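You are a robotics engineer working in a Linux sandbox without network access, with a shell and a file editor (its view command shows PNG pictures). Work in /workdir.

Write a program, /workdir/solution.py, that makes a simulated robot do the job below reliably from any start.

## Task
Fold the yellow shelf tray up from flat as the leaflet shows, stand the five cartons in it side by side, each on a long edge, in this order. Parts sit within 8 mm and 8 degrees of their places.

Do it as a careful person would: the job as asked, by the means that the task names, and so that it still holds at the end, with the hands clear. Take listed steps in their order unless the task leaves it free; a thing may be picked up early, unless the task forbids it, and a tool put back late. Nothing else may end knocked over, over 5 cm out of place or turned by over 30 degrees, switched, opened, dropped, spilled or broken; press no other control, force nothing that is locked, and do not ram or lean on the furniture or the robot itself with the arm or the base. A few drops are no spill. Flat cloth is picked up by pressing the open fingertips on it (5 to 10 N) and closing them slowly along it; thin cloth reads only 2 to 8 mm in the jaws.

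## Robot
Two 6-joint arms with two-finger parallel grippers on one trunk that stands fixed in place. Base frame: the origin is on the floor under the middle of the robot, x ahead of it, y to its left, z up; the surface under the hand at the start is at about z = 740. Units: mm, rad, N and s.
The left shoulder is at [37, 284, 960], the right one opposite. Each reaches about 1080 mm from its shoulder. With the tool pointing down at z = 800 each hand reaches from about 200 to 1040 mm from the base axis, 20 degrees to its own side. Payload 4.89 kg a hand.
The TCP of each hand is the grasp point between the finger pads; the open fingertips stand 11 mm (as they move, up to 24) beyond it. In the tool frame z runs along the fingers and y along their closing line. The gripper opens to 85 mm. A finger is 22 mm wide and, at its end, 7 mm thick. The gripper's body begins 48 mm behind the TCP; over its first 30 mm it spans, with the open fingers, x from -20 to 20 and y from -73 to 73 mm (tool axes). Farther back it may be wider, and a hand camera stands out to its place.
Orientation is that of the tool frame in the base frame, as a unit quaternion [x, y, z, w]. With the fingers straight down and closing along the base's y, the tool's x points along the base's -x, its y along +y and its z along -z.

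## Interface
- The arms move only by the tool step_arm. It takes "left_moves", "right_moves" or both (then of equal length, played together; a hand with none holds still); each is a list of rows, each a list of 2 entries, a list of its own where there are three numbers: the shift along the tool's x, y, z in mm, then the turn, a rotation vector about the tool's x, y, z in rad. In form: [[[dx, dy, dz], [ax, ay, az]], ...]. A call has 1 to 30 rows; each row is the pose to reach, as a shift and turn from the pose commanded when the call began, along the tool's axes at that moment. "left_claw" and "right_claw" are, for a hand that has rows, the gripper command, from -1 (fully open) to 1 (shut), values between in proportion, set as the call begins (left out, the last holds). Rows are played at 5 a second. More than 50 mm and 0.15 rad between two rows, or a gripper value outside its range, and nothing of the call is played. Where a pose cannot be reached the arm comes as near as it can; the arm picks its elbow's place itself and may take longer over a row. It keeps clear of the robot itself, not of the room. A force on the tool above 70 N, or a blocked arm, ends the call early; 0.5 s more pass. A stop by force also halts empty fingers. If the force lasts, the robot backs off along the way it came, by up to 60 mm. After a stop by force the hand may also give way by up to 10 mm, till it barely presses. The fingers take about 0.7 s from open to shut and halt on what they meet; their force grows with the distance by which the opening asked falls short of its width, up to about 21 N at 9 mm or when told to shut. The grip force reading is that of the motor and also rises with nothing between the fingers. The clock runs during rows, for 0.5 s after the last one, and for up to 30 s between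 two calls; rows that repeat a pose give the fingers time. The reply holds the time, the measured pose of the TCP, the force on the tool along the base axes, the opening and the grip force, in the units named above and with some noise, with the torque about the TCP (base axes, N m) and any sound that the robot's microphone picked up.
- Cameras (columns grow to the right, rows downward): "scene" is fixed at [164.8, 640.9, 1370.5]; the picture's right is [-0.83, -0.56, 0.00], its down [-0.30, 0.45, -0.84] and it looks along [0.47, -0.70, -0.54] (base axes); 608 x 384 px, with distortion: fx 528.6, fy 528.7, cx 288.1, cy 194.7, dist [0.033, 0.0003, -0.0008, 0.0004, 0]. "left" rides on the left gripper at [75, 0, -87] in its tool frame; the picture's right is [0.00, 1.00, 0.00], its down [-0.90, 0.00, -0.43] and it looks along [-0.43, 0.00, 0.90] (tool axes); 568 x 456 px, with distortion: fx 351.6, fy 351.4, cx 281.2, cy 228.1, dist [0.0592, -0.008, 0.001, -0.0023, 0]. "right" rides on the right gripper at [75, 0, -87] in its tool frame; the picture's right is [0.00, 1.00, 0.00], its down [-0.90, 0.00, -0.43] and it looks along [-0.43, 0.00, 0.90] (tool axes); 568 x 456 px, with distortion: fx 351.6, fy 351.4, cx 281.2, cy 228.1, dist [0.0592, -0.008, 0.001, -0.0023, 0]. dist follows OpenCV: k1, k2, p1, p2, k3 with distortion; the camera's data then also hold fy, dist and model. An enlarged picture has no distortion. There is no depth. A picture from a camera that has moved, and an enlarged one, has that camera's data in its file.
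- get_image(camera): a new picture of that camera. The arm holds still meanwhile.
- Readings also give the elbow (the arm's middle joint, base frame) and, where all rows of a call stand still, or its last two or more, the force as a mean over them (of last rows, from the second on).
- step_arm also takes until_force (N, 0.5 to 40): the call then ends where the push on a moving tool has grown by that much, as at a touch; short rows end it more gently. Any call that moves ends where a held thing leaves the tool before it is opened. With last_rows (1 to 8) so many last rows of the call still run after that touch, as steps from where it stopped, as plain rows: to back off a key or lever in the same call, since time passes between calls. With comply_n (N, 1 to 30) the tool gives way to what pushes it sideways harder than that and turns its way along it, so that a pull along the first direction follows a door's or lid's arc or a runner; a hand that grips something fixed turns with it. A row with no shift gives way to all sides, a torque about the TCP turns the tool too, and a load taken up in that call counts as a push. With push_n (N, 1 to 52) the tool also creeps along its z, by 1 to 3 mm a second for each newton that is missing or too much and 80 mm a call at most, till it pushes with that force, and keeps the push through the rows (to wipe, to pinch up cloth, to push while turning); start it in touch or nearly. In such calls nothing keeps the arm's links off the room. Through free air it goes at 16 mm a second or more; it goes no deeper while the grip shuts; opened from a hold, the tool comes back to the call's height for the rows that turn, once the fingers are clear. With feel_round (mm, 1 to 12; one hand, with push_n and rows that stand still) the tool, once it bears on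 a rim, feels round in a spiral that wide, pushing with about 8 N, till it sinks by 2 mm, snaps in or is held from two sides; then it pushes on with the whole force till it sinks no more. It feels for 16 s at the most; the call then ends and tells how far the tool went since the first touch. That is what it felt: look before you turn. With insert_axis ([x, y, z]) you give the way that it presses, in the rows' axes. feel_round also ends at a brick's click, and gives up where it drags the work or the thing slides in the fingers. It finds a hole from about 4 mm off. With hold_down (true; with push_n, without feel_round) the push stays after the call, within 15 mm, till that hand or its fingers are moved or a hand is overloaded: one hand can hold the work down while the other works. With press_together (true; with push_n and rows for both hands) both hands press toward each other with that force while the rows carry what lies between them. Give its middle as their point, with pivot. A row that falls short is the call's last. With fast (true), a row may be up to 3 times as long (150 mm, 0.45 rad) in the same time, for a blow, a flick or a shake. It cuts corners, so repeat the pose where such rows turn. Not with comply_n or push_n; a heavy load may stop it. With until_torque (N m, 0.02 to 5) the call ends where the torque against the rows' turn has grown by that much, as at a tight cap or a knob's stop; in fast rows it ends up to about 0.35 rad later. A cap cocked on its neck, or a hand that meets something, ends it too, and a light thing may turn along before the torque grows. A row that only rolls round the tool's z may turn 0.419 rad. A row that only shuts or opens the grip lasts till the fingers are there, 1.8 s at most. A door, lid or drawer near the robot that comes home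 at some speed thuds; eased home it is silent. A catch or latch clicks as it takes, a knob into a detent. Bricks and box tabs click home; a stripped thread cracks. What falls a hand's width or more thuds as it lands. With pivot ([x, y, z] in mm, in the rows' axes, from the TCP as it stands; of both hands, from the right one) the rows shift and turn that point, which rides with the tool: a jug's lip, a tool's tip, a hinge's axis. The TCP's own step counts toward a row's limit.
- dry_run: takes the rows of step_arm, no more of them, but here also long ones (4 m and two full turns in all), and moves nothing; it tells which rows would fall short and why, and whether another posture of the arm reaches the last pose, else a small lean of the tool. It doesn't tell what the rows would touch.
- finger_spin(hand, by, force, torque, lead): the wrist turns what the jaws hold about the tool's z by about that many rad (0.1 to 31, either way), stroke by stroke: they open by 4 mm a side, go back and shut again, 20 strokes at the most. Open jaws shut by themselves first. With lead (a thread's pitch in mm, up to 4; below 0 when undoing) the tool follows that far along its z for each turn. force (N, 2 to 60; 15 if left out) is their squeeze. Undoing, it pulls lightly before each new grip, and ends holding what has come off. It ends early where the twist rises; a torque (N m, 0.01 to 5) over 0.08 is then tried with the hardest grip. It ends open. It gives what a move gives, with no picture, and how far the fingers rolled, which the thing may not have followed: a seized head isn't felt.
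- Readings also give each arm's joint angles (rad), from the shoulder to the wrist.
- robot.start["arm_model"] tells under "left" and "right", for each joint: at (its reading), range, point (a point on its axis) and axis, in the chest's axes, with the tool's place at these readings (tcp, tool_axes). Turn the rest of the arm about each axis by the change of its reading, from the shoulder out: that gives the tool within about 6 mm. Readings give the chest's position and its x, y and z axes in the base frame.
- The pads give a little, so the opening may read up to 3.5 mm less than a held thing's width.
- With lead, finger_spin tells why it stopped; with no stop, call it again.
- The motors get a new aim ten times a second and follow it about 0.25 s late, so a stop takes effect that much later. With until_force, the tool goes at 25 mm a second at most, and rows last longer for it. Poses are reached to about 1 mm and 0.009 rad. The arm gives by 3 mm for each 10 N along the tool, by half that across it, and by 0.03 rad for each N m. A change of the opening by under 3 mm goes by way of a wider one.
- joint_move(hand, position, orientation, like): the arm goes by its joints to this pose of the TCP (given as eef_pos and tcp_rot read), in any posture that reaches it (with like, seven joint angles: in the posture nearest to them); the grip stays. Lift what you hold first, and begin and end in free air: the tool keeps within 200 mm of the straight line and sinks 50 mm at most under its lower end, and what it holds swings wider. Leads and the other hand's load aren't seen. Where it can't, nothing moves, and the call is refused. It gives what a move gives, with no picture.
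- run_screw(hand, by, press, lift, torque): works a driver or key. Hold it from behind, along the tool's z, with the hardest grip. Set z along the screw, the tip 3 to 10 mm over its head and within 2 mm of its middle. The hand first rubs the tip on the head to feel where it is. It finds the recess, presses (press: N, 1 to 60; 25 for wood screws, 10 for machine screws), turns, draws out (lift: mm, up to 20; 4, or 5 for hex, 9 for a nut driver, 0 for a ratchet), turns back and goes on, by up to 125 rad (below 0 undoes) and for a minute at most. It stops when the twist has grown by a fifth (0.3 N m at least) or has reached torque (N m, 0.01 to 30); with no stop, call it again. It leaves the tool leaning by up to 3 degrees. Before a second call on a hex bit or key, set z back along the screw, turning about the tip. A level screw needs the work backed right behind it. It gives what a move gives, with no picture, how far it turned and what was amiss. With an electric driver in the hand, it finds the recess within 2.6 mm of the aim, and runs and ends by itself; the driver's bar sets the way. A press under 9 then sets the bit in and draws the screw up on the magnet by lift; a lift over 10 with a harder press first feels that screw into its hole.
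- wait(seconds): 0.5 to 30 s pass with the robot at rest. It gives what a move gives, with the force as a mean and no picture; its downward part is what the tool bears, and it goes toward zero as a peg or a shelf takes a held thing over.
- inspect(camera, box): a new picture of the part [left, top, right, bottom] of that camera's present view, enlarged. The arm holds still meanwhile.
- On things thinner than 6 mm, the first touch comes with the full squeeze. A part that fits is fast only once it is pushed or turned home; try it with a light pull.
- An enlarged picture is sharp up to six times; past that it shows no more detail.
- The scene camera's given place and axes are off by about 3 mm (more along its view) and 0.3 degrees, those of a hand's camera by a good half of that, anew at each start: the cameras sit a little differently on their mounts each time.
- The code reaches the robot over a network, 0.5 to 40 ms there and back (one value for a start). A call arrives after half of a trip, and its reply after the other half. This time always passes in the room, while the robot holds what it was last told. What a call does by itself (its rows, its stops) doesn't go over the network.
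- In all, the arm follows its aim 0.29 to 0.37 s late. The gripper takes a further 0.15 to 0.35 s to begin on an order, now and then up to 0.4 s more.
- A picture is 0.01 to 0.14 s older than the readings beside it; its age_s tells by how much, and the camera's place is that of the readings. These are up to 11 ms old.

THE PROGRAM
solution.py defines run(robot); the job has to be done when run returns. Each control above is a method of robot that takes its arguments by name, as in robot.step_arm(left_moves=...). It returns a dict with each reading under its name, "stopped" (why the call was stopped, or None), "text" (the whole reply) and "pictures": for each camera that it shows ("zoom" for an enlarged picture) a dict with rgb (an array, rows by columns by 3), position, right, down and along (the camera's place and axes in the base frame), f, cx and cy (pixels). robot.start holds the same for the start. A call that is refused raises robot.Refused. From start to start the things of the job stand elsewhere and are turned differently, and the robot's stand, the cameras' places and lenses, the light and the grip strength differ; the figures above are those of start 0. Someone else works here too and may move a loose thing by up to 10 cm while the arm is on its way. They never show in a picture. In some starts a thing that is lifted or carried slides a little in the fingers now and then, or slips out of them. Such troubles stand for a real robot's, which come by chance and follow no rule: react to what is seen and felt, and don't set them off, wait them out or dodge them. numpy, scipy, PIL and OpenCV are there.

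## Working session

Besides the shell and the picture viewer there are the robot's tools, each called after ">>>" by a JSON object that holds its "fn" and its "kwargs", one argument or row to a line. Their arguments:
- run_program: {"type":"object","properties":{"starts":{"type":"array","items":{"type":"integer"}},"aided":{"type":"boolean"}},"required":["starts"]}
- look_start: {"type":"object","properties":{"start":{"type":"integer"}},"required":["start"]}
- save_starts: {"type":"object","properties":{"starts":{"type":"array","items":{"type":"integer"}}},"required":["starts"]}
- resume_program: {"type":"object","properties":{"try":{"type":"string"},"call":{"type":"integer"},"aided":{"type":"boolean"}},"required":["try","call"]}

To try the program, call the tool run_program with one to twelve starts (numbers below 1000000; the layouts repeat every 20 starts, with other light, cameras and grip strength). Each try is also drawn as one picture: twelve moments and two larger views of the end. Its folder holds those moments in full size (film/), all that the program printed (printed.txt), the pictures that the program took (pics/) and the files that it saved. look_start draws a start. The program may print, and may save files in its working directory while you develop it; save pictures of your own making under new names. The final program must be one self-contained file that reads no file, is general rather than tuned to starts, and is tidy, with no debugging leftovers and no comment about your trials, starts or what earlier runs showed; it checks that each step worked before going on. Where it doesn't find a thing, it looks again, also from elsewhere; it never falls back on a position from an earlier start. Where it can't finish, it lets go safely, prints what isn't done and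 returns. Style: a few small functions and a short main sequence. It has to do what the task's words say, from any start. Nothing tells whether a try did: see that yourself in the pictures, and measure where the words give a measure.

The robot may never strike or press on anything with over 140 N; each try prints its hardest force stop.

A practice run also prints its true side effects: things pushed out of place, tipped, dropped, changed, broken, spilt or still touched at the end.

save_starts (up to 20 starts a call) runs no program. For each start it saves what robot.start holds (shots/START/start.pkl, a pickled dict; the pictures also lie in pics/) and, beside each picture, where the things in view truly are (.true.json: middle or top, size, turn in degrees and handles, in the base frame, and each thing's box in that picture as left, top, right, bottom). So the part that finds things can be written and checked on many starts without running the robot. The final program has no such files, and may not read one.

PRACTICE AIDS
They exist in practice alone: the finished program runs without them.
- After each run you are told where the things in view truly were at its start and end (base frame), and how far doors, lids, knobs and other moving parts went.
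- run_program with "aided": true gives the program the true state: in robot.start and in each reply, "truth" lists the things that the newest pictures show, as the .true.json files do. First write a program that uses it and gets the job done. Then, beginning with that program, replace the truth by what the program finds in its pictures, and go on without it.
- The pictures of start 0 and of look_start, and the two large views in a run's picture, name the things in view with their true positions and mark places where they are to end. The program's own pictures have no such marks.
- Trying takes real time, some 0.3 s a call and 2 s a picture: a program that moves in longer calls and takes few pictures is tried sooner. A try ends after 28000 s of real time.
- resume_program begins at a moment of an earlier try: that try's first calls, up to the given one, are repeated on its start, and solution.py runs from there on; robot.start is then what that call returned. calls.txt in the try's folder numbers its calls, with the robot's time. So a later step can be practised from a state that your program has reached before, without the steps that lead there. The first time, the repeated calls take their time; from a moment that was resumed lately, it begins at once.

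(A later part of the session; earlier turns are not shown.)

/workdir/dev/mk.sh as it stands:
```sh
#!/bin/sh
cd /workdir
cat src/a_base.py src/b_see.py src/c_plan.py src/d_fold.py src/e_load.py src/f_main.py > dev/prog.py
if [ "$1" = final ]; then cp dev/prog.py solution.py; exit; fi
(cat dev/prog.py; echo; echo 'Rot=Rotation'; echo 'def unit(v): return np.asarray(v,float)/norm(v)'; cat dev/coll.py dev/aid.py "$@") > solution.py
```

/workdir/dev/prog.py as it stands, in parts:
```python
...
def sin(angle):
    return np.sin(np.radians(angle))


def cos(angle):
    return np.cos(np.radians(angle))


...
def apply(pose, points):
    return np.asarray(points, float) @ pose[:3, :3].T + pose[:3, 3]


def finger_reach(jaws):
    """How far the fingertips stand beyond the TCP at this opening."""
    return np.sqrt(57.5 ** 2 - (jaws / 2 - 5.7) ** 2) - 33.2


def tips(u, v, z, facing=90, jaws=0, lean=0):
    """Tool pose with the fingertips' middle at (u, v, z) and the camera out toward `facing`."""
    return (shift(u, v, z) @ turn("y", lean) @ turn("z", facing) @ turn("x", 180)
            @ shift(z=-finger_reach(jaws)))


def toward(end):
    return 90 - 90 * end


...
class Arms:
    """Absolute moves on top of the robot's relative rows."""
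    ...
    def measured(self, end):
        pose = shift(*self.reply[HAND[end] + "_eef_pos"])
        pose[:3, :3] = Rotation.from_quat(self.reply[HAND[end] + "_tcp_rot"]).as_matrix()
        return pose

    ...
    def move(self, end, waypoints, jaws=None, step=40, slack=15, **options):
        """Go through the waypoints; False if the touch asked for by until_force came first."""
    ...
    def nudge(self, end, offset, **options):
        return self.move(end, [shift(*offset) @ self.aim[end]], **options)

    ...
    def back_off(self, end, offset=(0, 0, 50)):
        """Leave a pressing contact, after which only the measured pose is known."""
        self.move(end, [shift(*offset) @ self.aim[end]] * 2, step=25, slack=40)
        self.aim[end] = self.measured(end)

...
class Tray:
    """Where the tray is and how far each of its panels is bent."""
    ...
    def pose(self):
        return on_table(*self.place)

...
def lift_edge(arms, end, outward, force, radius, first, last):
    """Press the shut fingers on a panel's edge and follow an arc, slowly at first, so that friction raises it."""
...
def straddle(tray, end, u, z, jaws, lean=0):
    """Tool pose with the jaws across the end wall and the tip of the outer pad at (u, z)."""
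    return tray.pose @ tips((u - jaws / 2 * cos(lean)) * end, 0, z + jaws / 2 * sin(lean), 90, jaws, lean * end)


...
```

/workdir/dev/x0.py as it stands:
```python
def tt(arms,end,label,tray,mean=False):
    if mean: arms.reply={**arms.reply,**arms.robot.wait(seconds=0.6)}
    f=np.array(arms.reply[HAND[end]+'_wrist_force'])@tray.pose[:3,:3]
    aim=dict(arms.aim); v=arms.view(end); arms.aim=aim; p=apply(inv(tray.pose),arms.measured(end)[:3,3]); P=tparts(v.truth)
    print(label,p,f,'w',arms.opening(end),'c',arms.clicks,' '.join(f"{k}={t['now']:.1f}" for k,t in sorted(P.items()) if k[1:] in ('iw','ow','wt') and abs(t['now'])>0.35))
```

View /workdir/runs/034_start41/film.png

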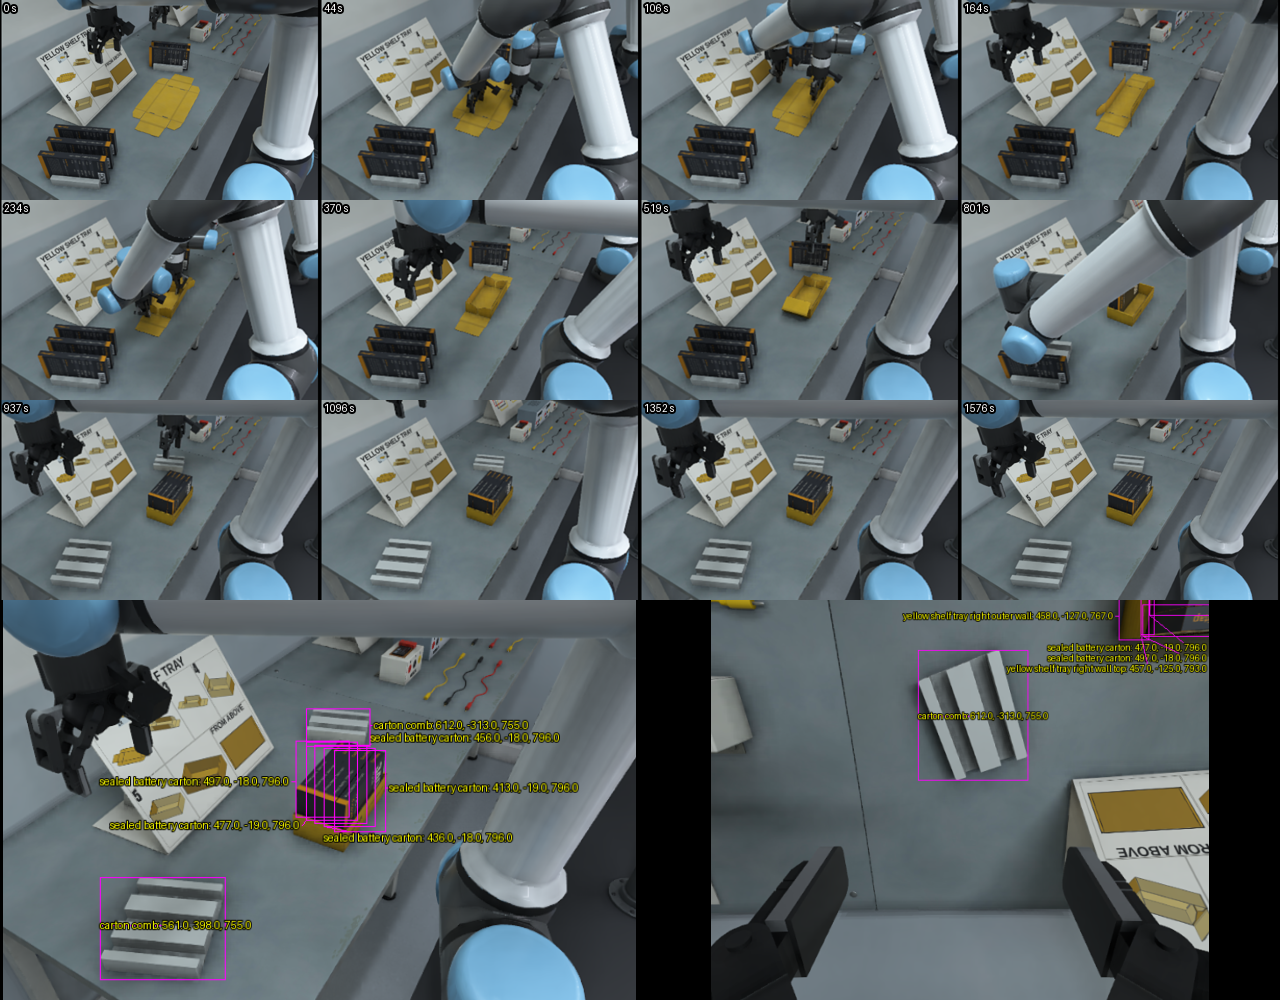

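```bash
cd /workdir; grep -n "raise_end\|roll_inner\|lock_end" runs/034_start41/trace.txt | sed 's/\/fold_end//; s/\/close_end//; s/\/persist//' | cut -c1-150; echo; grep -n "raise_end\|roll_inner\|lock_end" runs/034_start40/trace.txt | sed 's/\/fold_end//; s/\/close_end//; s/\/persist//' | cut -c1-150 | tail -24
```

```text
128:391 left travel/take_station/peel/raise_end p=[457.5 183.6 103.8] f=[0.2, -1.4, -0.3] w=0.1 c=0 g=13.9
129:393 left take_station/peel/raise_end p=[457.6 187.7  33. ] f=[0.3, -0.1, -0.1] w=0.1 c=0 g=13.9
130:395 left touch_down/peel/raise_end p=[458.6 188.6  23.8] f=[0.4, 0.6, -0.4] w=0.1 c=0 g=13.5
131:396 left peel/raise_end p=[459.4 180.2  23.7] f=[0.2, 1.3, 2.0] w=0.1 c=0 g=13.6
132:398 left lift_edge/peel/raise_end p=[459.5 178.   24. ] f=[-1.0, 6.0, 2.8] w=0.1 c=0 g=10.3
133:402 left lift_edge/peel/raise_end p=[461.4 163.3  62.6] f=[-1.3, 2.5, 1.7] w=0.1 c=0 g=10.2
134:407 left back_off/peel/raise_end p=[457.5 191.8  53.5] f=[-0.2, -0.3, 0.1] w=0.1 c=0 g=13.7
135:408 left peel/raise_end p=[461.  182.   25.1] f=[-0.4, 0.3, 0.4] w=0.1 c=0 g=13.8
136:410 left lift_edge/peel/raise_end p=[461.6 176.5  25.1] f=[0.5, 1.6, -0.4] w=0.1 c=0 g=10.1
137:414 left lift_edge/peel/raise_end p=[465.6 138.6  97.6] f=[0.8, 0.3, 0.6] w=0.1 c=0 g=13.1
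138:422 left raise_end p=[471.2  74.9  86.2] f=[-0.3, -0.3, 1.4] w=0.1 c=0 g=13.6
139:423 left roll_inner_wall p=[467.7  91.1  85. ] f=[-0.3, 0.6, 0.3] w=40.0 c=0 g=0.0
140:428 left roll_inner_wall p=[473.7  44.   49.3] f=[-1.0, 9.8, 9.4] w=63.2 c=0 g=6.7
141:429 left lock_end p=[473.6  46.2  47.6] f=[-3.1, 4.6, 6.2] w=61.3 c=0 g=5.4
142:431 left lock_end p=[473.1  49.2  40.8] f=[1.6, 1.1, 6.7] w=60.7 c=0 g=2.3
143:433 left lock_end p=[471.9  52.8  39. ] f=[1.0, 2.1, 4.6] w=58.1 c=0 g=2.2
144:434 left lock_end p=[471.9  54.4  38.8] f=[-0.7, -4.6, 3.2] w=56.4 c=0 g=0.5
145:441 left lock_end p=[471.8  53.4  42.4] f=[1.0, -0.5, 4.2] w=56.4 c=0 g=2.0
146:443 left lock_end p=[471.4  56.7  53.3] f=[-0.6, 0.8, 5.6] w=44.8 c=0 g=3.5
147:449 left lock_end p=[471.4  56.4  53.5] f=[0.7, 1.9, 5.9] w=44.0 c=0 g=3.5
148:452 left lock_end p=[472.2  56.5  37.9] f=[0.8, -1.1, 4.7] w=52.3 c=0 g=0.8
149:458 left lock_end p=[472.5  56.3  39.9] f=[-0.2, -0.5, 4.4] w=52.3 c=0 g=2.2
150:460 left lock_end p=[472.1  58.3  53.9] f=[0.1, 4.4, 6.2] w=39.0 c=0 g=5.4
151:466 left lock_end p=[472.2  58.4  53.9] f=[-1.5, 4.3, 6.9] w=38.5 c=0 g=5.3
152:468 left lock_end p=[472.3  57.5  38. ] f=[-0.9, -1.9, 5.2] w=50.4 c=0 g=0.7
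153:475 left lock_end p=[472.4  57.1  41.6] f=[1.0, -0.6, 3.8] w=50.0 c=0 g=2.0
154:477 left lock_end p=[471.2  56.4  54.1] f=[1.0, 0.6, 4.9] w=41.0 c=0 g=3.0
155:483 left lock_end p=[471.2  57.4  54.2] f=[-1.4, 4.7, 6.8] w=39.3 c=0 g=5.3
156:485 left lock_end p=[472.4  56.8  37.9] f=[0.2, -0.6, 5.8] w=52.0 c=0 g=1.0
157:492 left lock_end p=[472.3  56.4  40.2] f=[1.3, -0.2, 3.8] w=51.5 c=0 g=1.6
158:495 left back_off/lock_end p=[472.6  58.7  96.1] f=[0.0, 0.3, -0.6] w=22.5 c=0 g=0.1
174:537 left travel/take_station/raise_end p=[458.1 184.6 101.5] f=[0.2, -0.1, -0.3] w=0.0 c=0 g=14.6
175:539 left take_station/raise_end p=[460.9 186.3  30.8] f=[0.3, -0.1, -0.5] w=0.0 c=0 g=14.3
176:550 left raise_end p=[472.1  72.9  87. ] f=[-0.2, 0.0, -0.2] w=0.0 c=0 g=14.9
177:551 left roll_inner_wall p=[468.6  92.6  84.9] f=[0.4, 0.3, 0.9] w=40.0 c=0 g=0.0
178:555 left roll_inner_wall p=[475.   43.   47.1] f=[-0.6, 0.6, 0.9] w=40.0 c=0 g=0.2
179:556 left lock_end p=[475.1  48.2  45.8] f=[0.1, 0.4, 0.3] w=30.5 c=0 g=0.1
180:559 left lock_end p=[474.2  52.3  39.5] f=[-0.9, -0.6, 0.7] w=20.8 c=0 g=0.7
181:561 left lock_end p=[473.8  54.5  39.2] f=[-2.8, -4.1, 4.0] w=17.2 c=0 g=11.2
182:562 left lock_end p=[473.5  59.5  39.6] f=[-2.0, 1.8, 6.4] w=6.5 c=0 g=12.4
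183:564 left lock_end p=[473.1  59.7  40. ] f=[-0.2, 0.3, 0.3] w=13.4 c=2 g=0.1
184:566 left lock_end p=[472.2  59.9  53.1] f=[0.3, 0.9, 0.3] w=13.4 c=2 g=0.0
185:568 left lock_end p=[472.7  59.6  53.5] f=[1.7, -0.2, 3.1] w=6.7 c=2 g=8.4
186:570 left lock_end p=[473.4  59.5  40.6] f=[1.9, -0.5, 10.4] w=6.3 c=2 g=8.1
187:573 left lock_end p=[473.4  59.6  40.4] f=[-0.6, -0.4, -0.1] w=22.1 c=2 g=0.1
188:574 left back_off/lock_end p=[472.9  57.4  97.5] f=[-0.2, 0.5, 0.1] w=22.1 c=2 g=0.1
207:625 right travel/take_station/peel/raise_end p=[ 444.4 -243.4  102. ] f=[-0.9, -0.6, 0.2] w=0.0 c=2 g=16.3
208:627 right take_station/peel/raise_end p=[ 439.3 -250.2   30.7] f=[0.1, 0.3, -0.1] w=0.0 c=2 g=16.1
209:628 right touch_down/peel/raise_end p=[ 438.4 -251.6   23.9] f=[-0.5, -0.9, -0.2] w=0.0 c=2 g=16.2
210:630 right peel/raise_end p=[ 439.7 -244.1   23.8] f=[-0.8, -1.1, 2.1] w=0.0 c=2 g=16.5
211:632 right lift_edge/peel/raise_end p=[ 439.6 -242.7   23.9] f=[-0.7, -4.7, 2.4] w=0.0 c=2 g=10.3
212:636 right lift_edge/peel/raise_end p=[ 439.3 -228.2   62.8] f=[0.6, -2.1, 0.3] w=0.0 c=2 g=9.6
213:641 right back_off/peel/raise_end p=[ 440.5 -257.7   53.6] f=[0.3, 0.6, 0.1] w=0.0 c=2 g=16.2
214:643 right peel/raise_end p=[ 438.3 -244.    26.5] f=[0.1, -0.4, 0.4] w=0.0 c=2 g=16.5
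215:644 right lift_edge/peel/raise_end p=[ 438.4 -240.8   27.1] f=[-1.3, -3.8, 1.3] w=0.0 c=2 g=10.2
216:649 right lift_edge/peel/raise_end p=[ 438.8 -201.1   99.8] f=[0.1, -0.7, 0.2] w=0.0 c=2 g=10.3
217:656 right raise_end p=[ 442.9 -137.    86.3] f=[-0.2, -1.0, 0.4] w=0.0 c=2 g=16.1
218:658 right roll_inner_wall p=[ 442.4 -155.3   85.8] f=[1.0, 0.1, 1.2] w=39.9 c=2 g=0.1
219:663 right roll_inner_wall p=[ 443.9 -106.9   50.1] f=[0.5, -9.4, 10.0] w=63.6 c=2 g=7.0
220:664 right lock_end p=[ 443.9 -111.    47.3] f=[1.5, -5.6, 7.6] w=61.0 c=2 g=4.9
221:666 right lock_end p=[ 443.9 -113.8   40. ] f=[1.8, -0.6, 6.0] w=60.4 c=2 g=1.8
222:667 right lock_end p=[ 443.4 -116.9   37.3] f=[-0.5, 4.8, 4.2] w=59.4 c=2 g=0.1
223:668 right lock_end p=[ 443.1 -123.    36.4] f=[0.3, -4.1, 3.4] w=61.2 c=2 g=4.2
224:670 right lock_end p=[ 442.9 -120.5   38.4] f=[-1.5, 10.7, 10.5] w=17.3 c=2 g=5.5
225:672 right lock_end p=[ 442.7 -125.    47.9] f=[0.9, 3.0, -1.9] w=15.2 c=2 g=1.3
226:675 right lock_end p=[ 442.6 -123.2   48. ] f=[-0.2, 10.5, 0.8] w=6.3 c=2 g=8.1
227:677 right lock_end p=[ 443.3 -123.2   38.7] f=[0.2, 2.5, 11.2] w=6.3 c=4 g=8.2
228:679 right lock_end p=[ 442.9 -123.2   38.7] f=[0.3, -0.2, -0.3] w=22.1 c=4 g=0.0
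229:681 right back_off/lock_end p=[ 442.2 -124.6   92.6] f=[0.4, 0.1, 0.0] w=22.1 c=4 g=0.0

179:530 left back_off/lock_end p=[558.7  65.3  97.3] f=[0.5, 1.1, 0.1] w=21.6 c=2 g=0.1
191:561 right travel/take_station/peel/raise_end p=[ 560.8 -272.7  100.4] f=[-0.1, 0.1, 0.3] w=0.1 c=2 g=26.3
192:563 right take_station/peel/raise_end p=[ 559.9 -273.3   30.3] f=[-0.5, -0.2, 1.1] w=0.1 c=2 g=26.7
193:564 right touch_down/peel/raise_end p=[ 560.4 -273.4   23.8] f=[1.1, 0.4, 1.1] w=0.1 c=2 g=26.6
194:566 right peel/raise_end p=[ 560.5 -265.7   24.8] f=[0.5, 0.4, -0.1] w=0.1 c=2 g=26.5
195:568 right lift_edge/peel/raise_end p=[ 560.3 -264.2   25.1] f=[-1.2, -8.0, 1.2] w=0.1 c=2 g=23.1
196:572 right lift_edge/peel/raise_end p=[ 560.8 -248.4   65. ] f=[0.7, -2.3, 0.2] w=0.1 c=2 g=23.1
197:577 right back_off/peel/raise_end p=[ 559.4 -277.5   57. ] f=[0.4, -0.3, -0.7] w=0.1 c=2 g=26.1
198:578 right peel/raise_end p=[ 561.2 -266.3   25. ] f=[1.2, 0.2, 0.5] w=0.1 c=2 g=26.5
199:580 right lift_edge/peel/raise_end p=[ 561.4 -262.9   25.4] f=[-0.6, -4.1, 0.5] w=0.1 c=2 g=23.2
200:584 right lift_edge/peel/raise_end p=[ 560.6 -219.5   97.8] f=[-0.3, -0.7, 0.9] w=0.1 c=2 g=22.6
201:592 right raise_end p=[ 559.9 -159.7   85.6] f=[0.7, -0.7, 0.6] w=0.1 c=2 g=26.8
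202:594 right roll_inner_wall p=[ 559.2 -177.6   84.9] f=[-0.2, 0.3, 1.5] w=39.8 c=2 g=0.1
203:598 right roll_inner_wall p=[ 560.1 -129.7   49. ] f=[0.3, -0.5, 1.1] w=39.8 c=2 g=0.4
204:600 right lock_end p=[ 560.2 -134.1   46.5] f=[0.9, 1.5, 0.3] w=30.2 c=2 g=0.2
205:603 right lock_end p=[ 559.  -137.9   37.6] f=[-0.5, 0.1, 0.0] w=20.9 c=2 g=0.1
206:605 right lock_end p=[ 559.4 -140.7   37.9] f=[-3.3, -0.8, 4.2] w=15.1 c=2 g=11.4
207:607 right lock_end p=[ 559.6 -144.7   38.1] f=[-3.7, -2.5, 9.2] w=6.3 c=2 g=32.6
208:610 right lock_end p=[ 559.2 -144.8   38.5] f=[0.2, -0.5, 0.1] w=14.1 c=2 g=0.0
209:611 right lock_end p=[ 560.1 -145.2   51.6] f=[0.1, 0.3, 1.1] w=14.1 c=2 g=0.0
210:613 right lock_end p=[ 559.6 -144.9   51.9] f=[1.8, 0.0, 1.7] w=6.3 c=2 g=17.2
211:615 right lock_end p=[ 560.7 -144.9   44.5] f=[-2.4, -1.4, 19.7] w=6.3 c=4 g=17.9
212:618 right lock_end p=[ 560.3 -144.8   44.7] f=[0.4, -0.5, 0.1] w=21.4 c=4 g=0.2
213:619 right back_off/lock_end p=[ 561.2 -145.6   96.2] f=[0.3, 0.0, -0.4] w=21.4 c=4 g=0.0
```

```bash
cd /workdir; cat dev/x0.py dev/x2.py; grep -n "" runs/034_start41/calls.txt | sed -n '150,185p' | cut -c1-200
```

```text
def tt(arms,end,label,tray,mean=False):
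    if mean: arms.reply={**arms.reply,**arms.robot.wait(seconds=0.6)}
    f=np.array(arms.reply[HAND[end]+'_wrist_force'])@tray.pose[:3,:3]
    aim=dict(arms.aim); v=arms.view(end); arms.aim=aim; p=apply(inv(tray.pose),arms.measured(end)[:3,3]); P=tparts(v.truth)
    print(label,p,f,'w',arms.opening(end),'c',arms.clicks,' '.join(f"{k}={t['now']:.1f}" for k,t in sorted(P.items()) if k[1:] in ('iw','ow','wt') and abs(t['now'])>0.35))
def _run(robot):
    arms,tray=Arms(robot),Tray(); tray.place=np.array([536.8,-52.9,90.1]); tray.walls={1:90,-1:90}; tray.ears={k:90 for k in tray.ears}
    arms.home={1:on_table(687,277,180),-1:on_table(647,-438,180)}
    end=1
    hold_floor(arms, tray, -end, -62 * end, 0, toward(-end), 35)
    at = lambda u, z, facing=toward(-end): tray.pose@tips((u + 11) * end, 0, z, facing)
    take_station(arms, tray, end, tips(231.5*end,0,8,toward(-end)), jaws=0)
    touch_down(arms, end); outward=tray.pose[:3,0]*end
    arms.nudge(end, -6.5 * outward-(0,0,0.8))
    ground=arms.aim[end]
    def lift(force,radius,first,last):
        push = dict(push_n=force, insert_axis=(-outward @ arms.aim[end][:3, :3]).round(3).tolist())
        arms.stay(end, 6, **push)
        arc = [radius * (outward * cos(a + 3) + (0, 0, sin(a))) for a in first+(last-first)*np.linspace(0, 1, 24)**1.7]
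        arms.move(end, [shift(*point - arc[0]) @ arms.aim[end] for point in arc[1:]], **push)
    lift(8,51.5,0,55); tt(arms,end,'lifted',tray,1)
    robot.wait(seconds=3)
    arms.back_off(end, 30 * outward - (0, 0, 8)); tt(arms,end,'let go',tray)
    arms.move(end, [shift(*(0, 0, 2) + 6.5 * outward) @ ground, shift(z=2) @ ground], step=15); tt(arms,end,'low',tray,1)
    lift(4,107,8,55); tt(arms,end,'lifted',tray,1)
    for u,z in ((140,72),(120,70),(108,70),(102,69),(96,67),(85,60),(112,62)):
        arms.move(end,[at(u,z)],step=7); tt(arms,end,(u,z),tray)
    arms.move(end,[at(110,62,90)],step=7); tt(arms,end,'spun',tray)
    roll_inner_wall(arms,tray,end); tt(arms,end,'rolled',tray)
    for jaws, z in ((30, 22), (21, 14), (13, 12), (6, 12)):
        arms.move(end, [straddle(tray, end, 109.2, z, jaws)] * 2, jaws=jaws if jaws > 6 else 0, step=4); tt(arms,end,jaws,tray)
    arms.move(end, [straddle(tray, end, 114, 12, 14)] * 2, jaws=14); tt(arms,end,'loose',tray)
    arms.move(end, [straddle(tray, end, 114, 28, 14)], step=8)
    arms.move(end, [straddle(tray, end, 109.2, 28, 6)]*3, jaws=4); tt(arms,end,'light',tray)
    for z in (22,16,10):
        arms.move(end, [straddle(tray, end, 109.2, z, 6)], step=2); tt(arms,end,f'z{z}',tray,1)
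    arms.stay(end, 3, jaws=22)
    arms.back_off(end, (0, 0, 60)); tt(arms,end,'up',tray)
    arms.back_off(-end)
150:150 343.4 s step_arm
151:151 345.7 s step_arm
152:152 348.4 s step_arm
153:153 349.7 s step_arm
154:154 350.9 s step_arm
155:155 351.9 s step_arm
156:156 353.2 s step_arm
157:157 356.5 s step_arm
158:158 357.6 s step_arm
159:159 359.4 s step_arm
160:160 359.5 s get_image
161:161 360.9 s get_image
162:162 366.5 s step_arm
163:163 366.5 s get_image
164:164 369.6 s step_arm
165:165 369.6 s get_image
166:166 373.4 s step_arm
167:167 373.4 s get_image
168:168 377.1 s step_arm
169:169 380.9 s step_arm
170:170 380.9 s get_image
171:171 382.6 s step_arm
172:172 384.1 s step_arm
173:173 386.4 s step_arm
174:174 391.0 s step_arm
175:175 391.0 s get_image
176:176 392.9 s step_arm
177:177 394.6 s step_arm
178:178 395.8 s step_arm
179:179 397.7 s step_arm
180:180 401.8 s step_arm
181:181 405.3 s wait
182:182 406.6 s step_arm
183:183 407.8 s step_arm
184:184 409.7 s step_arm
185:185 413.8 s step_arm
```

```bash
cd /workdir; cat > dev/x3.py <<'E'
def _run(robot):
    arms,tray=Arms(robot),Tray(); tray.place=np.array([483.6,-46.8,96.1]); tray.walls={1:90,-1:90}; tray.ears={k:90 for k in tray.ears}
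    end=1
    at = lambda u, z, facing=toward(-end): tray.pose@tips((u + 11) * end, 0, z, facing)
    tt(arms,end,'lifted',tray)
    for u,z in ((140,72),(116,70),(100,68),(88,56),(112,62)):
        arms.move(end,[at(u,z)],step=7); tt(arms,end,(u,z),tray)
    arms.move(end,[at(110,62,90)],step=7); tt(arms,end,'spun',tray)
    arms.aim[end]=arms.measured(end)
    swing = [straddle(tray, end, 113 + 46.5 * cos(a), 62 - 46.5 * sin(a), 40, a) for a in range(0, 36, 7)]
    arms.move(end, swing[:1], jaws=40, step=8); tt(arms,end,'open',tray)
    arms.move(end, swing[1:], step=7); tt(arms,end,'swung',tray)
    for u in (137,124,117,110):
        arms.move(end,[straddle(tray, end, u, 37, 40, 35)],step=7); tt(arms,end,('in',u),tray,1)
    for a in (21,7,0):
        arms.move(end,[straddle(tray, end, 110, 37, 40, a)],step=7); tt(arms,end,('lean',a),tray,1)
    arms.move(end,[straddle(tray, end, 110, 24, 40)],step=7); tt(arms,end,'down',tray,1)
    robot.get_image(camera='right')
E
sed -i "s/if k\[1:\] in ('iw','ow','wt') and abs(t\['now'\])>0.35/if 'now' in t and k[0]!='r' and abs(t['now'])>0.35/" dev/x0.py; dev/mk.sh dev/x0.py dev/x3.py
```

```text
(no output)
```

>>> {"fn": "resume_program", "kwargs": {
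  "try": "034_start41",
  "call": 185,
  "aided": true
}}

```text
start 41: the program ran to its end; ended at 457 s after 42 calls; force stops 0; side effects: st tray is still touched; picture: runs/035_start41/film.png
truly, at the start (base frame, mm): yellow shelf tray middle [479.0, -46.0, 741.0], turned -85.0 degrees; sealed battery carton middle [538.0, 449.0, 800.0], turned 24.0 degrees; sealed battery carton middle [561.0, 398.0, 800.0], turned 24.0 degrees; sealed battery carton middle [584.0, 346.0, 800.0], turned 24.0 degrees; sealed battery carton middle [603.0, -286.0, 800.0], turned 20.0 degrees; sealed battery carton middle [622.0, -339.0, 800.0], turned 20.0 degrees; carton comb middle [612.0, -313.0, 755.0], turned -70.0 degrees; yellow shelf tray right back ear middle [571.0, -167.0, 741.0], turned to 0.0 degrees (shut 90.0, open 0.0); yellow shelf tray right inner wall middle [497.0, -235.0, 741.0], turned to -0.0 degrees (shut 90.0, open 0.0); yellow shelf tray right wall top middle [495.0, -207.0, 741.0], turned to -0.0 degrees (shut 90.0, open 0.0); yellow shelf tray right outer wall middle [492.0, -179.0, 741.0], turned to 0.0 degrees (shut 90.0, open 0.0); yellow shelf tray left back ear middle [546.0, 91.0, 741.0], turned to 0.0 degrees (shut 90.0, open 0.0); yellow shelf tray back wall middle [560.0, -38.0, 741.0], turned to -0.0 degrees (shut 90.0, open 0.0); leaflet middle [791.0, 63.0, 873.0], turned -86.0 degrees; yellow shelf tray left inner wall middle [461.0, 144.0, 741.0], turned to -0.0 degrees (shut 90.0, open 0.0); yellow shelf tray right front ear middle [413.0, -182.0, 741.0], turned to 0.0 degrees (shut 90.0, open 0.0)
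truly, at the end (base frame, mm): yellow shelf tray middle [486.0, -46.0, 741.0], turned -84.0 degrees; sealed battery carton middle [538.0, 449.0, 800.0], turned 24.0 degrees; sealed battery carton middle [561.0, 398.0, 800.0], turned 24.0 degrees; sealed battery carton middle [584.0, 346.0, 800.0], turned 24.0 degrees; sealed battery carton middle [603.0, -286.0, 800.0], turned 20.0 degrees; yellow shelf tray left front ear middle [442.0, 55.0, 766.0], turned to 91.7 degrees (shut 90.0, open 0.0); yellow shelf tray left back ear middle [505.0, 62.0, 766.0], turned to 91.8 degrees (shut 90.0, open 0.0); yellow shelf tray right back ear middle [529.0, -148.0, 766.0], turned to 86.5 degrees (shut 90.0, open 0.0); yellow shelf tray right front ear middle [466.0, -153.0, 766.0], turned to 93.3 degrees (shut 90.0, open 0.0); yellow shelf tray left outer wall middle [470.0, 87.0, 746.0], turned to 10.9 degrees (shut 90.0, open 0.0); yellow shelf tray right outer wall middle [501.0, -179.0, 741.0], turned to 0.0 degrees (shut 90.0, open 0.0); yellow shelf tray left wall top middle [467.0, 114.0, 753.0], turned to 41.0 degrees (shut 90.0, open 0.0); yellow shelf tray back wall middle [540.0, -39.0, 767.0], turned to 89.5 degrees (shut 90.0, open 0.0); yellow shelf tray front wall middle [430.0, -52.0, 767.0], turned to 88.6 degrees (shut 90.0, open 0.0); yellow shelf tray left inner wall middle [466.0, 129.0, 776.0], turned to 5.9 degrees (shut 90.0, open 0.0); yellow shelf tray right inner wall middle [507.0, -235.0, 741.0], turned to -0.0 degrees (shut 90.0, open 0.0)
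truly, parts that move: yellow shelf tray right back ear turns from 90 (shut) to 0 (open) degrees: 0 at the start, -50.7 to 146.9 on the way, 86.5 at the end; yellow shelf tray right inner wall turns from 90 (shut) to 0 (open) degrees: -0 at the start, -0 to -0 on the way, -0 at the end; yellow shelf tray right wall top turns from 90 (shut) to 0 (open) degrees: -0 at the start, -0 to -0 on the way, -0 at the end; yellow shelf tray right outer wall turns from 90 (shut) to 0 (open) degrees: 0 at the start, 0 to 0.1 on the way, 0 at the end; yellow shelf tray left back ear turns from 90 (shut) to 0 (open) degrees: 0 at the start, -50.7 to 154.3 on the way, 91.8 at the end; yellow shelf tray back wall turns from 90 (shut) to 0 (open) degrees: -0 at the start, -0 to 155.1 on the way, 89.5 at the end; yellow shelf tray left inner wall turns from 90 (shut) to 0 (open) degrees: -0 at the start, -0 to 18.9 on the way, 5.9 at the end; yellow shelf tray right front ear turns from 90 (shut) to 0 (open) degrees: 0 at the start, -45.3 to 156.6 on the way, 93.3 at the end
lifted [185.6  -4.3  97.2] [ 1.5 -0.4 -0.1] w 0.0 c 0 bw=89.5 fw=88.6 lbe=91.8 liw=16.5 low=27.8 lwt=26.3
(140, 72) [151.2  -0.4  96.9] [ 0.6 -0.3  0.2] w 0.0 c 0 bw=89.5 fw=88.6 lbe=91.8 lfe=91.7 liw=18.9 low=28.8 lwt=61.3
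(116, 70) [126.9  -0.2  93.7] [0.7 0.5 0.5] w 0.0 c 0 bw=89.5 fw=88.6 lbe=91.8 lfe=91.7 liw=17.5 low=36.0 lwt=80.8
(100, 68) [112.   -0.   92.8] [ 0.2 -0.2 -0.1] w 0.0 c 0 bw=89.5 fw=88.6 lbe=91.8 lfe=91.7 liw=5.8 low=14.3 lwt=42.4
(88, 56) [99.3 -0.7 79.9] [-0.3  0.4 -0.3] w 0.0 c 0 bw=89.5 fw=88.6 lbe=91.8 lfe=91.7 liw=5.8 low=14.3 lwt=42.4
(112, 62) [123.3   0.1  85.9] [-0.2  0.2 -0.3] w 0.0 c 0 bw=89.5 fw=88.6 lbe=91.8 lfe=91.7 liw=5.8 low=14.3 lwt=42.4
spun [120.5   1.   86.6] [ 0.6 -0.3  0.7] w 0.0 c 0 bw=89.5 fw=88.6 lbe=91.8 lfe=91.7 liw=5.8 low=14.3 lwt=42.4
open [140.   -1.   85.2] [ 0.3 -0.6 -0.6] w 39.9 c 0 bw=89.5 fw=88.6 lbe=91.8 lfe=91.7 liw=5.8 low=14.3 lwt=42.4
swung [147.8  -1.   65.6] [ 0.1  0.5 -0.2] w 39.9 c 0 bw=89.5 fw=88.6 lbe=91.8 lfe=91.7 liw=5.8 low=11.5 lwt=41.0
('in', 137) [133.3  -1.8  66.3] [ 0.4 -0.7  0.2] w 39.9 c 0 bw=89.5 fw=88.6 lbe=91.8 lfe=91.7 liw=5.9 low=10.9 lwt=41.0
('in', 124) [119.8  -1.3  66.2] [-0.9  0.1 -0.7] w 39.9 c 0 bw=89.5 fw=88.6 lbe=91.8 lfe=91.7 liw=5.9 low=10.9 lwt=41.0
('in', 117) [112.7  -1.1  66.7] [-0.1  0.3 -0.4] w 39.9 c 0 bw=89.5 fw=88.6 lbe=91.8 lfe=91.7 liw=5.9 low=10.9 lwt=41.0
('in', 110) [106.2  -1.   65.6] [ 0.8 -0.7  0. ] w 39.9 c 0 bw=89.5 fw=88.6 lbe=91.8 lfe=91.7 liw=5.9 low=10.9 lwt=41.0
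('lean', 21) [99.1 -0.5 64.2] [-0.7  0.5  0. ] w 39.9 c 0 bw=89.5 fw=88.6 lbe=91.8 lfe=91.7 liw=5.9 low=10.9 lwt=41.0
('lean', 7) [93.3 -1.3 59.7] [-0.4  0.   0. ] w 39.9 c 0 bw=89.5 fw=88.6 lbe=91.8 lfe=91.7 liw=5.9 low=10.9 lwt=41.0
('lean', 0) [91.  -1.8 57.6] [-0.4  0.3 -0.4] w 39.9 c 0 bw=89.5 fw=88.6 lbe=91.8 lfe=91.7 liw=5.9 low=10.9 lwt=41.0
down [90.6 -1.2 45.4] [-0.  -0.1  0.2] w 39.9 c 0 bw=89.5 fw=88.6 lbe=91.8 lfe=91.7 liw=5.9 low=10.9 lwt=41.0
```

```bash
cd /workdir; sed -n '/def peel/,/def crease/p; /def raise_end/,/def lock_end/p' dev/src_old1/d_fold.py; for r in 029 030 031 032 033; do echo == $r; cat runs/${r}_start*/printed.txt | cut -c1-150 | head -24; done
```

```text
def peel(arms, tray, end, edge, outward, facing, force, angle):
    """Raise a flat panel till it stays a little open, then take it up again from lower down."""
    edge, outward = np.array([*edge, 0.0]), np.array([*outward, 0.0])
    take_station(arms, tray, end, tips(*(edge + 17 * outward + (0, 0, 8)), facing), jaws=0)
    touch_down(arms, end)
    ground, outward = arms.aim[end], tray.pose[:3, :3] @ outward
    arms.nudge(end, -6.5 * outward)
    lift_edge(arms, end, outward, force, 0, angle)
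    arms.robot.wait(seconds=3)
    arms.back_off(end, 30 * outward - (0, 0, 8))
    arms.move(end, [shift(z=2) @ ground, shift(*(0, 0, 2) - 6.5 * outward) @ ground], step=15)
    lift_edge(arms, end, outward, 0.7 * force, 12, 48)


def crease(arms, end, path, way_back):
def raise_end(arms, tray, end):
    """Push the end wall up with the shut fingers, its inner wall leaning over the tray."""
    at = lambda u, z, facing=toward(-end): tips((u + 11) * end, 0, z, facing)
    if tray.ends[end][0] < 25:
        peel(arms, tray, end, (214.5 * end, 0), (end, 0), toward(-end), 6, 55)
    else:
        take_station(arms, tray, end, at(215, 15), jaws=0)
    path = [at(185, 28), at(161, 30), at(152, 42), at(141, 51), at(127, 58), at(112, 62), at(110, 62, 90)]
    arms.move(end, [tray.pose @ pose for pose in path], step=7)
    arms.aim[end] = arms.measured(end)


def straddle(tray, end, u, z, jaws, lean=0):
    """Tool pose with the jaws across the end wall and the tip of the outer pad at (u, z)."""
    return tray.pose @ tips((u - jaws / 2 * cos(lean)) * end, 0, z + jaws / 2 * sin(lean), 90, jaws, lean * end)


def roll_inner_wall(arms, tray, end):
    """One finger stands the outer wall up while the other turns the inner wall down."""
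    swing = [straddle(tray, end, 113 + 46.5 * cos(a), 62 - 46.5 * sin(a), 40, a) for a in range(0, 36, 7)]
    upright = [straddle(tray, end, 110, 37, 40, a) for a in range(35, -1, -7)]
    arms.move(end, swing[:1], jaws=40, step=8)
    arms.move(end, swing[1:] + upright + [straddle(tray, end, 110, 24, 40)], step=7)


def lock_end(arms, tray, end):
== 029
start [89.8  0.3 49.1] [0.0, 6.3, 6.0] w 41.3 c 0 [538.0, -51.0] riw=21 row=90 rwt=104
j30 [94.6 -0.2 47.5] [0.9, 6.9, 7.1] w 31.8 c 0 [538.0, -51.0] riw=32 row=90 rwt=104
j21 [99.  -0.2 47.9] [-0.8, 8.0, 5.1] w 22.9 c 0 [538.0, -51.0] riw=46 row=90 rwt=103
j13 [102.8  -0.5  48.1] [0.8, 3.6, 0.2] w 16.1 c 0 [538.0, -51.0] riw=58 row=90 rwt=102
j3 [104.9  -0.2  48.9] [2.4, 2.2, -3.6] w 13.4 c 0 [538.0, -51.0] riw=74 row=89 rwt=92
z22 [105.   -0.3  48.9] [-1.5, 3.2, 10.9] w 13.5 c 0 [538.0, -51.0] riw=76 row=89 rwt=91
z16 [105.1  -0.3  48.9] [-4.2, 4.9, 24.4] w 13.5 c 0 [538.0, -51.0] riw=77 row=89 rwt=90
z10 [104.7  -0.4  48.9] [-7.9, 6.3, 39.6] w 13.5 c 0 [538.0, -51.0] riw=80 row=90 rwt=87
Traceback (most recent call last):
  File "solution.py", line 1022, in run
    try: _run(robot)
         ~~~~^^^^^^^
  File "solution.py", line 1047, in _run
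    arms.move(end, [straddle(tray, end, 109.2, z, 6)], step=2); tt(arms,end,f'z{z}',tray)
    ~~~~~~~~~^^^^^^^^^^^^^^^^^^^^^^^^^^^^^^^^^^^^^^^^^^^^^^^^^
  File "solution.py", line 1013, in _m
    r=_move(self,end,waypoints,jaws,step,slack,**o)
  File "solution.py", line 142, in move
    raise Trouble(f"the {HAND[end]} hand was held up ({stop or 'it fell short'})")
<run_path>.Trouble: the left hand was held up (it fell short)
== 030
pressed [227.8   0.3  24.3] [0.4, 6.0, 0.1] w 0.2 c 0 [537.0, -51.0] 
lifted [177.7   0.5 105.6] [0.6, 0.1, 0.5] w 0.2 c 0 [537.0, -51.0] 
let go [232.7   0.7  51. ] [-0.4, 0.5, -0.1] w 0.2 c 0 [537.0, -51.0] 
low [226.5   0.3  38.8] [0.1, -0.8, -0.2] w 0.2 c 0 [537.0, -51.0] 
20 [218.4  -0.4  40.7] [0.1, 0.1, -0.3] w 0.2 c 0 [537.0, -51.0] 
30 [209.8  -0.1  57.3] [0.2, 0.1, 0.4] w 0.2 c 0 [537.0, -51.0] 
40 [199.1  -0.5  72.7] [0.3, -0.3, -0.3] w 0.2 c 0 [537.0, -51.0] 
50 [187.1  -0.4  86. ] [0.1, -0.6, 0.8] w 0.2 c 0 [537.0, -51.0] 
60 [170.9  -0.1  96.4] [-0.1, 1.0, -0.7] w 0.2 c 0 [537.0, -51.0] 
(140, 72) [151.   -0.3  95.6] [-0.4, 0.0, -0.7] w 0.2 c 0 [538.0, -51.0] 
(120, 70) [131.   -0.2  94. ] [-0.7, 1.0, 0.1] w 0.2 c 0 [538.0, -51.0] 
(108, 70) [119.1  -0.3  93.7] [-0.7, 0.4, -0.3] w 0.2 c 0 [538.0, -51.0] 
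(102, 69) [112.8  -0.6  93.3] [0.4, -0.6, 0.3] w 0.2 c 0 [538.0, -51.0] 
(96, 67) [107.4  -0.4  91. ] [-0.3, 1.0, 0.5] w 0.2 c 0 [538.0, -51.0] 
(85, 60) [95.8  0.6 84. ] [0.6, -0.7, -0.7] w 0.2 c 0 [538.0, -51.0] 
(112, 62) [123.7  -0.9  86.1] [-0.2, 1.3, -0.6] w 0.2 c 0 [538.0, -51.0] 
spun [121.3  -0.1  85.7] [0.0, 0.0, -0.4] w 0.2 c 0 [538.0, -51.0] 
rolled [89.8 -0.2 46.7] [-0.1, 0.5, -0.3] w 40.1 c 0 [538.0, -51.0] 
Traceback (most recent call last):
  File "solution.py", line 1022, in run
== 031
touch [230.7   0.5  23.9] [1.7 0.4 1.3] w 0.0 c 0 
nudge [228.1   0.3  24.1] [9.9 3.1 2.8] w 0.0 c 0 
pressed [228.1   0.2  24. ] [7.  1.7 3.4] w 0.0 c 0 
1 [228.1   0.2  24.1] [ 6.9  1.  -0.2] w 0.0 c 0 
1 [227.8   0.2  24.9] [6.7 0.3 0.5] w 0.0 c 0 row=0.6
1 [227.8   0.   25.8] [ 8.2  0.2 -0.8] w 0.0 c 0 riw=0.7 row=0.6 rwt=0.7
1 [227.6   0.2  27.2] [8.8 0.6 0.2] w 0.0 c 0 riw=1.4 row=0.6 rwt=1.5
2 [227.3   0.   28.9] [ 8.9  1.2 -0.1] w 0.0 c 0 riw=2.9 rwt=2.9
2 [227.1   0.2  31.1] [ 8.9 -1.8  0.6] w 0.0 c 0 riw=4.1 rwt=4.0
3 [226.8  -0.1  34.4] [ 4.4 -0.7  1.4] w 0.0 c 0 riw=5.8 rwt=5.9
4 [225.6   0.1  38.4] [ 6.1 -0.9  0.6] w 0.0 c 0 riw=8.3 rwt=8.0
5 [224.3   0.1  43.5] [ 4.6 -0.3  0.4] w 0.0 c 0 riw=10.7 row=0.4 rwt=10.7
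5 [222.5  -0.2  48.3] [ 3.7 -0.9  0.2] w 0.0 c 0 riw=12.8 row=0.9 rwt=12.9
5 [221.1   0.1  53.2] [ 2.7 -1.4  0.7] w 0.0 c 0 riw=13.6 row=3.0 rwt=13.8
5 [218.6   0.   58.2] [3.2 0.2 0.2] w 0.0 c 0 riw=14.9 row=4.3 rwt=16.0
5 [216.3  -0.2  63.6] [ 2.8 -0.7  1.2] w 0.0 c 0 riw=15.8 row=6.6 rwt=17.2
5 [213.1   0.1  68.4] [ 2.2 -1.  -0.1] w 0.0 c 0 riw=16.9 row=8.3 rwt=18.9
== 032
start [227.2   0.   29.9] [8.1 2.1 0. ] w 0.0 c 0 riw=3.6 rwt=3.5
lifted [181.5  -0.  104.8] [-0.3 -0.1  0.8] w 0.0 c 0 riw=0.4 row=0.4 rwt=0.4
let go [236.6   0.4  49.2] [-0.5  0.   0.5] w 0.0 c 0 riw=0.4 row=0.4 rwt=0.4
low [226.2   0.   36.1] [ 0.1 -0.1  0.1] w 0.0 c 0 riw=0.4 row=0.4 rwt=0.4
20 [218.2   0.1  38.7] [0.1 0.3 0. ] w 0.0 c 0 riw=0.4 row=0.4 rwt=0.4
30 [209.6  -0.3  55.6] [ 0.3 -0.2 -0.2] w 0.0 c 0 riw=0.4 row=0.4 rwt=0.4
40 [199.   -0.1  70.5] [ 0.2  0.4 -0.7] w 0.0 c 0 riw=0.4 row=0.4 rwt=0.4
50 [186.4  -0.7  84.3] [-0.1 -0.2  1. ] w 0.0 c 0 riw=0.4 row=0.4 rwt=0.4
60 [171.8  -0.7  94.9] [-0.2 -0.1  0.1] w 0.0 c 0 riw=0.4 row=0.4 rwt=0.4
(140, 72) [150.7  -0.2  96.3] [-0.4 -0.1 -0.2] w 0.0 c 0 row=0.4 rwt=0.4
(120, 70) [131.5  -0.3  94. ] [ 0.9  0.5 -0.9] w 0.0 c 0 row=0.4 rwt=0.4
(108, 70) [119.4  -1.   93.8] [ 0.2 -0.2 -0.1] w 0.0 c 0 row=0.4 rwt=0.4
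(102, 69) [113.5  -0.9  92.8] [-0.2 -0.9  0.2] w 0.0 c 0 row=0.4 rwt=0.4
(96, 67) [107.7  -0.3  91. ] [-0.6  0.3  0.1] w 0.0 c 0 row=0.4 rwt=0.4
(85, 60) [95.9 -0.1 84.5] [ 0.6  0.4 -0.1] w 0.0 c 0 row=0.4 rwt=0.4
(112, 62) [123.3  -0.5  86.3] [-0.4  0.  -0.2] w 0.0 c 0 row=0.4 rwt=0.4
spun [120.8  -0.5  86. ] [0.3 0.3 0. ] w 0.0 c 0 row=0.4 rwt=0.4
rolled [89.9 -0.5 46.7] [0.4 0.5 0.5] w 40.0 c 0 row=0.4 rwt=0.4
30 [94.  -0.8 45.3] [ 0.5 -0.3 -0.5] w 30.1 c 0 row=0.4 rwt=0.4
21 [98.3 -0.6 38.1] [0.1 0.2 0.3] w 21.0 c 0 riw=0.4 row=0.4 rwt=0.4
13 [103.   -0.5  35.9] [-0.2 -0.2  0.2] w 12.9 c 0 riw=0.4 row=0.4 rwt=0.4
6 [106.5  -0.9  36.2] [ 2.2 -1.4  0.5] w 2.5 c 0 riw=0.4 row=0.4 rwt=0.4
loose [107.7  -0.4  36.5] [ 0.2 -0.   0.3] w 14.1 c 0 riw=0.4 row=0.4 rwt=0.4
light [106.8  -0.6  52.4] [ 0.2 -0.2 -0.1] w 4.3 c 0 riw=0.4 row=0.4 rwt=0.4
== 033
lifted [208.4   0.1  66.1] [ 1.9 -0.7  0.9] w 0.0 c 0 riw=35.6 row=0.5 rwt=17.0
let go [238.2   0.1  56.8] [-0.3  0.7  0.5] w 0.0 c 0 riw=16.6 rwt=4.9
low [224.6   1.3  26.6] [0.7 0.8 0.8] w 0.0 c 0 riw=16.8 rwt=5.0
lifted [173.4   1.   99.3] [ 0.   0.2 -1. ] w 0.0 c 0 riw=32.6 row=35.0 rwt=15.4
(140, 72) [151.5  -0.1  95.3] [ 0.8 -0.6  0.5] w 0.0 c 0 riw=31.0 row=52.9 rwt=14.4
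(120, 70) [131.1  -0.2  92.9] [-0.3  0.1  0.9] w 0.0 c 0 riw=25.0 row=74.4 rwt=11.3
(108, 70) [119.2  -0.5  93.5] [ 0.5 -0.8  1.2] w 0.0 c 0 riw=23.1 row=85.3 rwt=10.1
(102, 69) [113.4  -0.1  91.9] [ 1.2  0.5 -0.3] w 0.0 c 0 riw=23.0 row=90.5 rwt=11.1
(96, 67) [107.8  -0.1  90.8] [ 2.8 -0.4  0.7] w 0.0 c 0 riw=32.8 row=90.6 rwt=19.4
(85, 60) [96.1 -0.1 83.6] [1.1 0.2 1.6] w 0.0 c 0 riw=35.5 row=90.5 rwt=47.5
(112, 62) [124.2  -0.4  85.1] [ 0.6 -0.6  2.3] w 0.0 c 0 riw=34.7 row=63.0 rwt=56.1
spun [120.8  -0.6  85.5] [0.7 1.1 1.9] w 0.0 c 0 riw=27.3 row=69.7 rwt=47.9
rolled [90.3 -0.6 46.9] [2.4 0.9 1.7] w 40.7 c 0 riw=38.5 row=90.5 rwt=90.7
30 [95.2 -0.8 46.3] [ 4.9 -1.2  4.3] w 30.8 c 0 riw=37.2 row=90.5 rwt=101.9
21 [99.7 -0.9 39.5] [4.2 0.6 1. ] w 22.0 c 0 riw=53.7 row=90.5 rwt=102.5
13 [102.7  -1.1  39.3] [-0.6  0.1  7.7] w 17.6 c 0 riw=64.1 row=89.2 rwt=99.1
6 [107.5  -0.8  39.7] [4.8 1.  9.2] w 6.5 c 0 riw=106.7 row=90.3 rwt=73.7
loose [106.3  -0.6  36.3] [0.7 0.3 0.2] w 14.5 c 0 riw=97.5 row=89.5 rwt=81.6
light [107.2  -0.4  52.2] [ 3.1 -0.4  0.6] w 6.8 c 0 riw=97.7 row=90.4 rwt=82.8
z22 [107.2  -0.8  51.3] [ 5.5  3.2 11.1] w 6.8 c 2 riw=92.4 row=90.5 rwt=88.1
z16 [107.3  -1.3  45. ] [ 3.6  0.2 12.4] w 6.8 c 2 riw=92.3 row=90.4 rwt=88.2
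z10 [107.6  -1.6  39.3] [ 5.   0.2 11. ] w 6.8 c 2 riw=92.3 row=90.2 rwt=88.2
up [107.3   0.   94. ] [-0.6 -0.1  0.3] w 21.9 c 2 riw=92.2 row=89.5 rwt=88.2
```

```bash
cd /workdir; cat > dev/x3.py <<'E'
def _run(robot):
    arms,tray=Arms(robot),Tray(); tray.place=np.array([483.6,-46.8,96.1]); tray.walls={1:90,-1:90}; tray.ears={k:90 for k in tray.ears}
    end=1; outward=tray.pose[:3,0]*end
    at = lambda u, z, facing=toward(-end): tray.pose@tips((u + 11) * end, 0, z, facing)
    tt(arms,end,'lifted',tray,1)
    arms.back_off(end, 30 * outward - (0, 0, 8)); tt(arms,end,'let go',tray)
    arms.move(end,[at(222,2),at(215,2)],step=15)
    lift_edge(arms,end,outward,5,51.5,12,30); tt(arms,end,'lift2',tray,1)
    for i in range(4):
        arms.nudge(end,-2*outward); tt(arms,end,'in2',tray,1)
    z=apply(inv(tray.pose),arms.measured(end)[:3,3])[2]-finger_reach(0)
    for u in (192,184,176,168,160,150,140,128,116,110):
        arms.move(end,[at(u,z+max(0,160-u)*0.4)],step=4); tt(arms,end,u,tray,1)
E
sed -i "s/if 'now' in t and k\[0\]!='r' and abs(t\['now'\])>0.35/if k[1:] in ('iw','ow','wt') and abs(t['now'])>0.35/" dev/x0.py; dev/mk.sh dev/x0.py dev/x3.py
```

```text
(no output)
```

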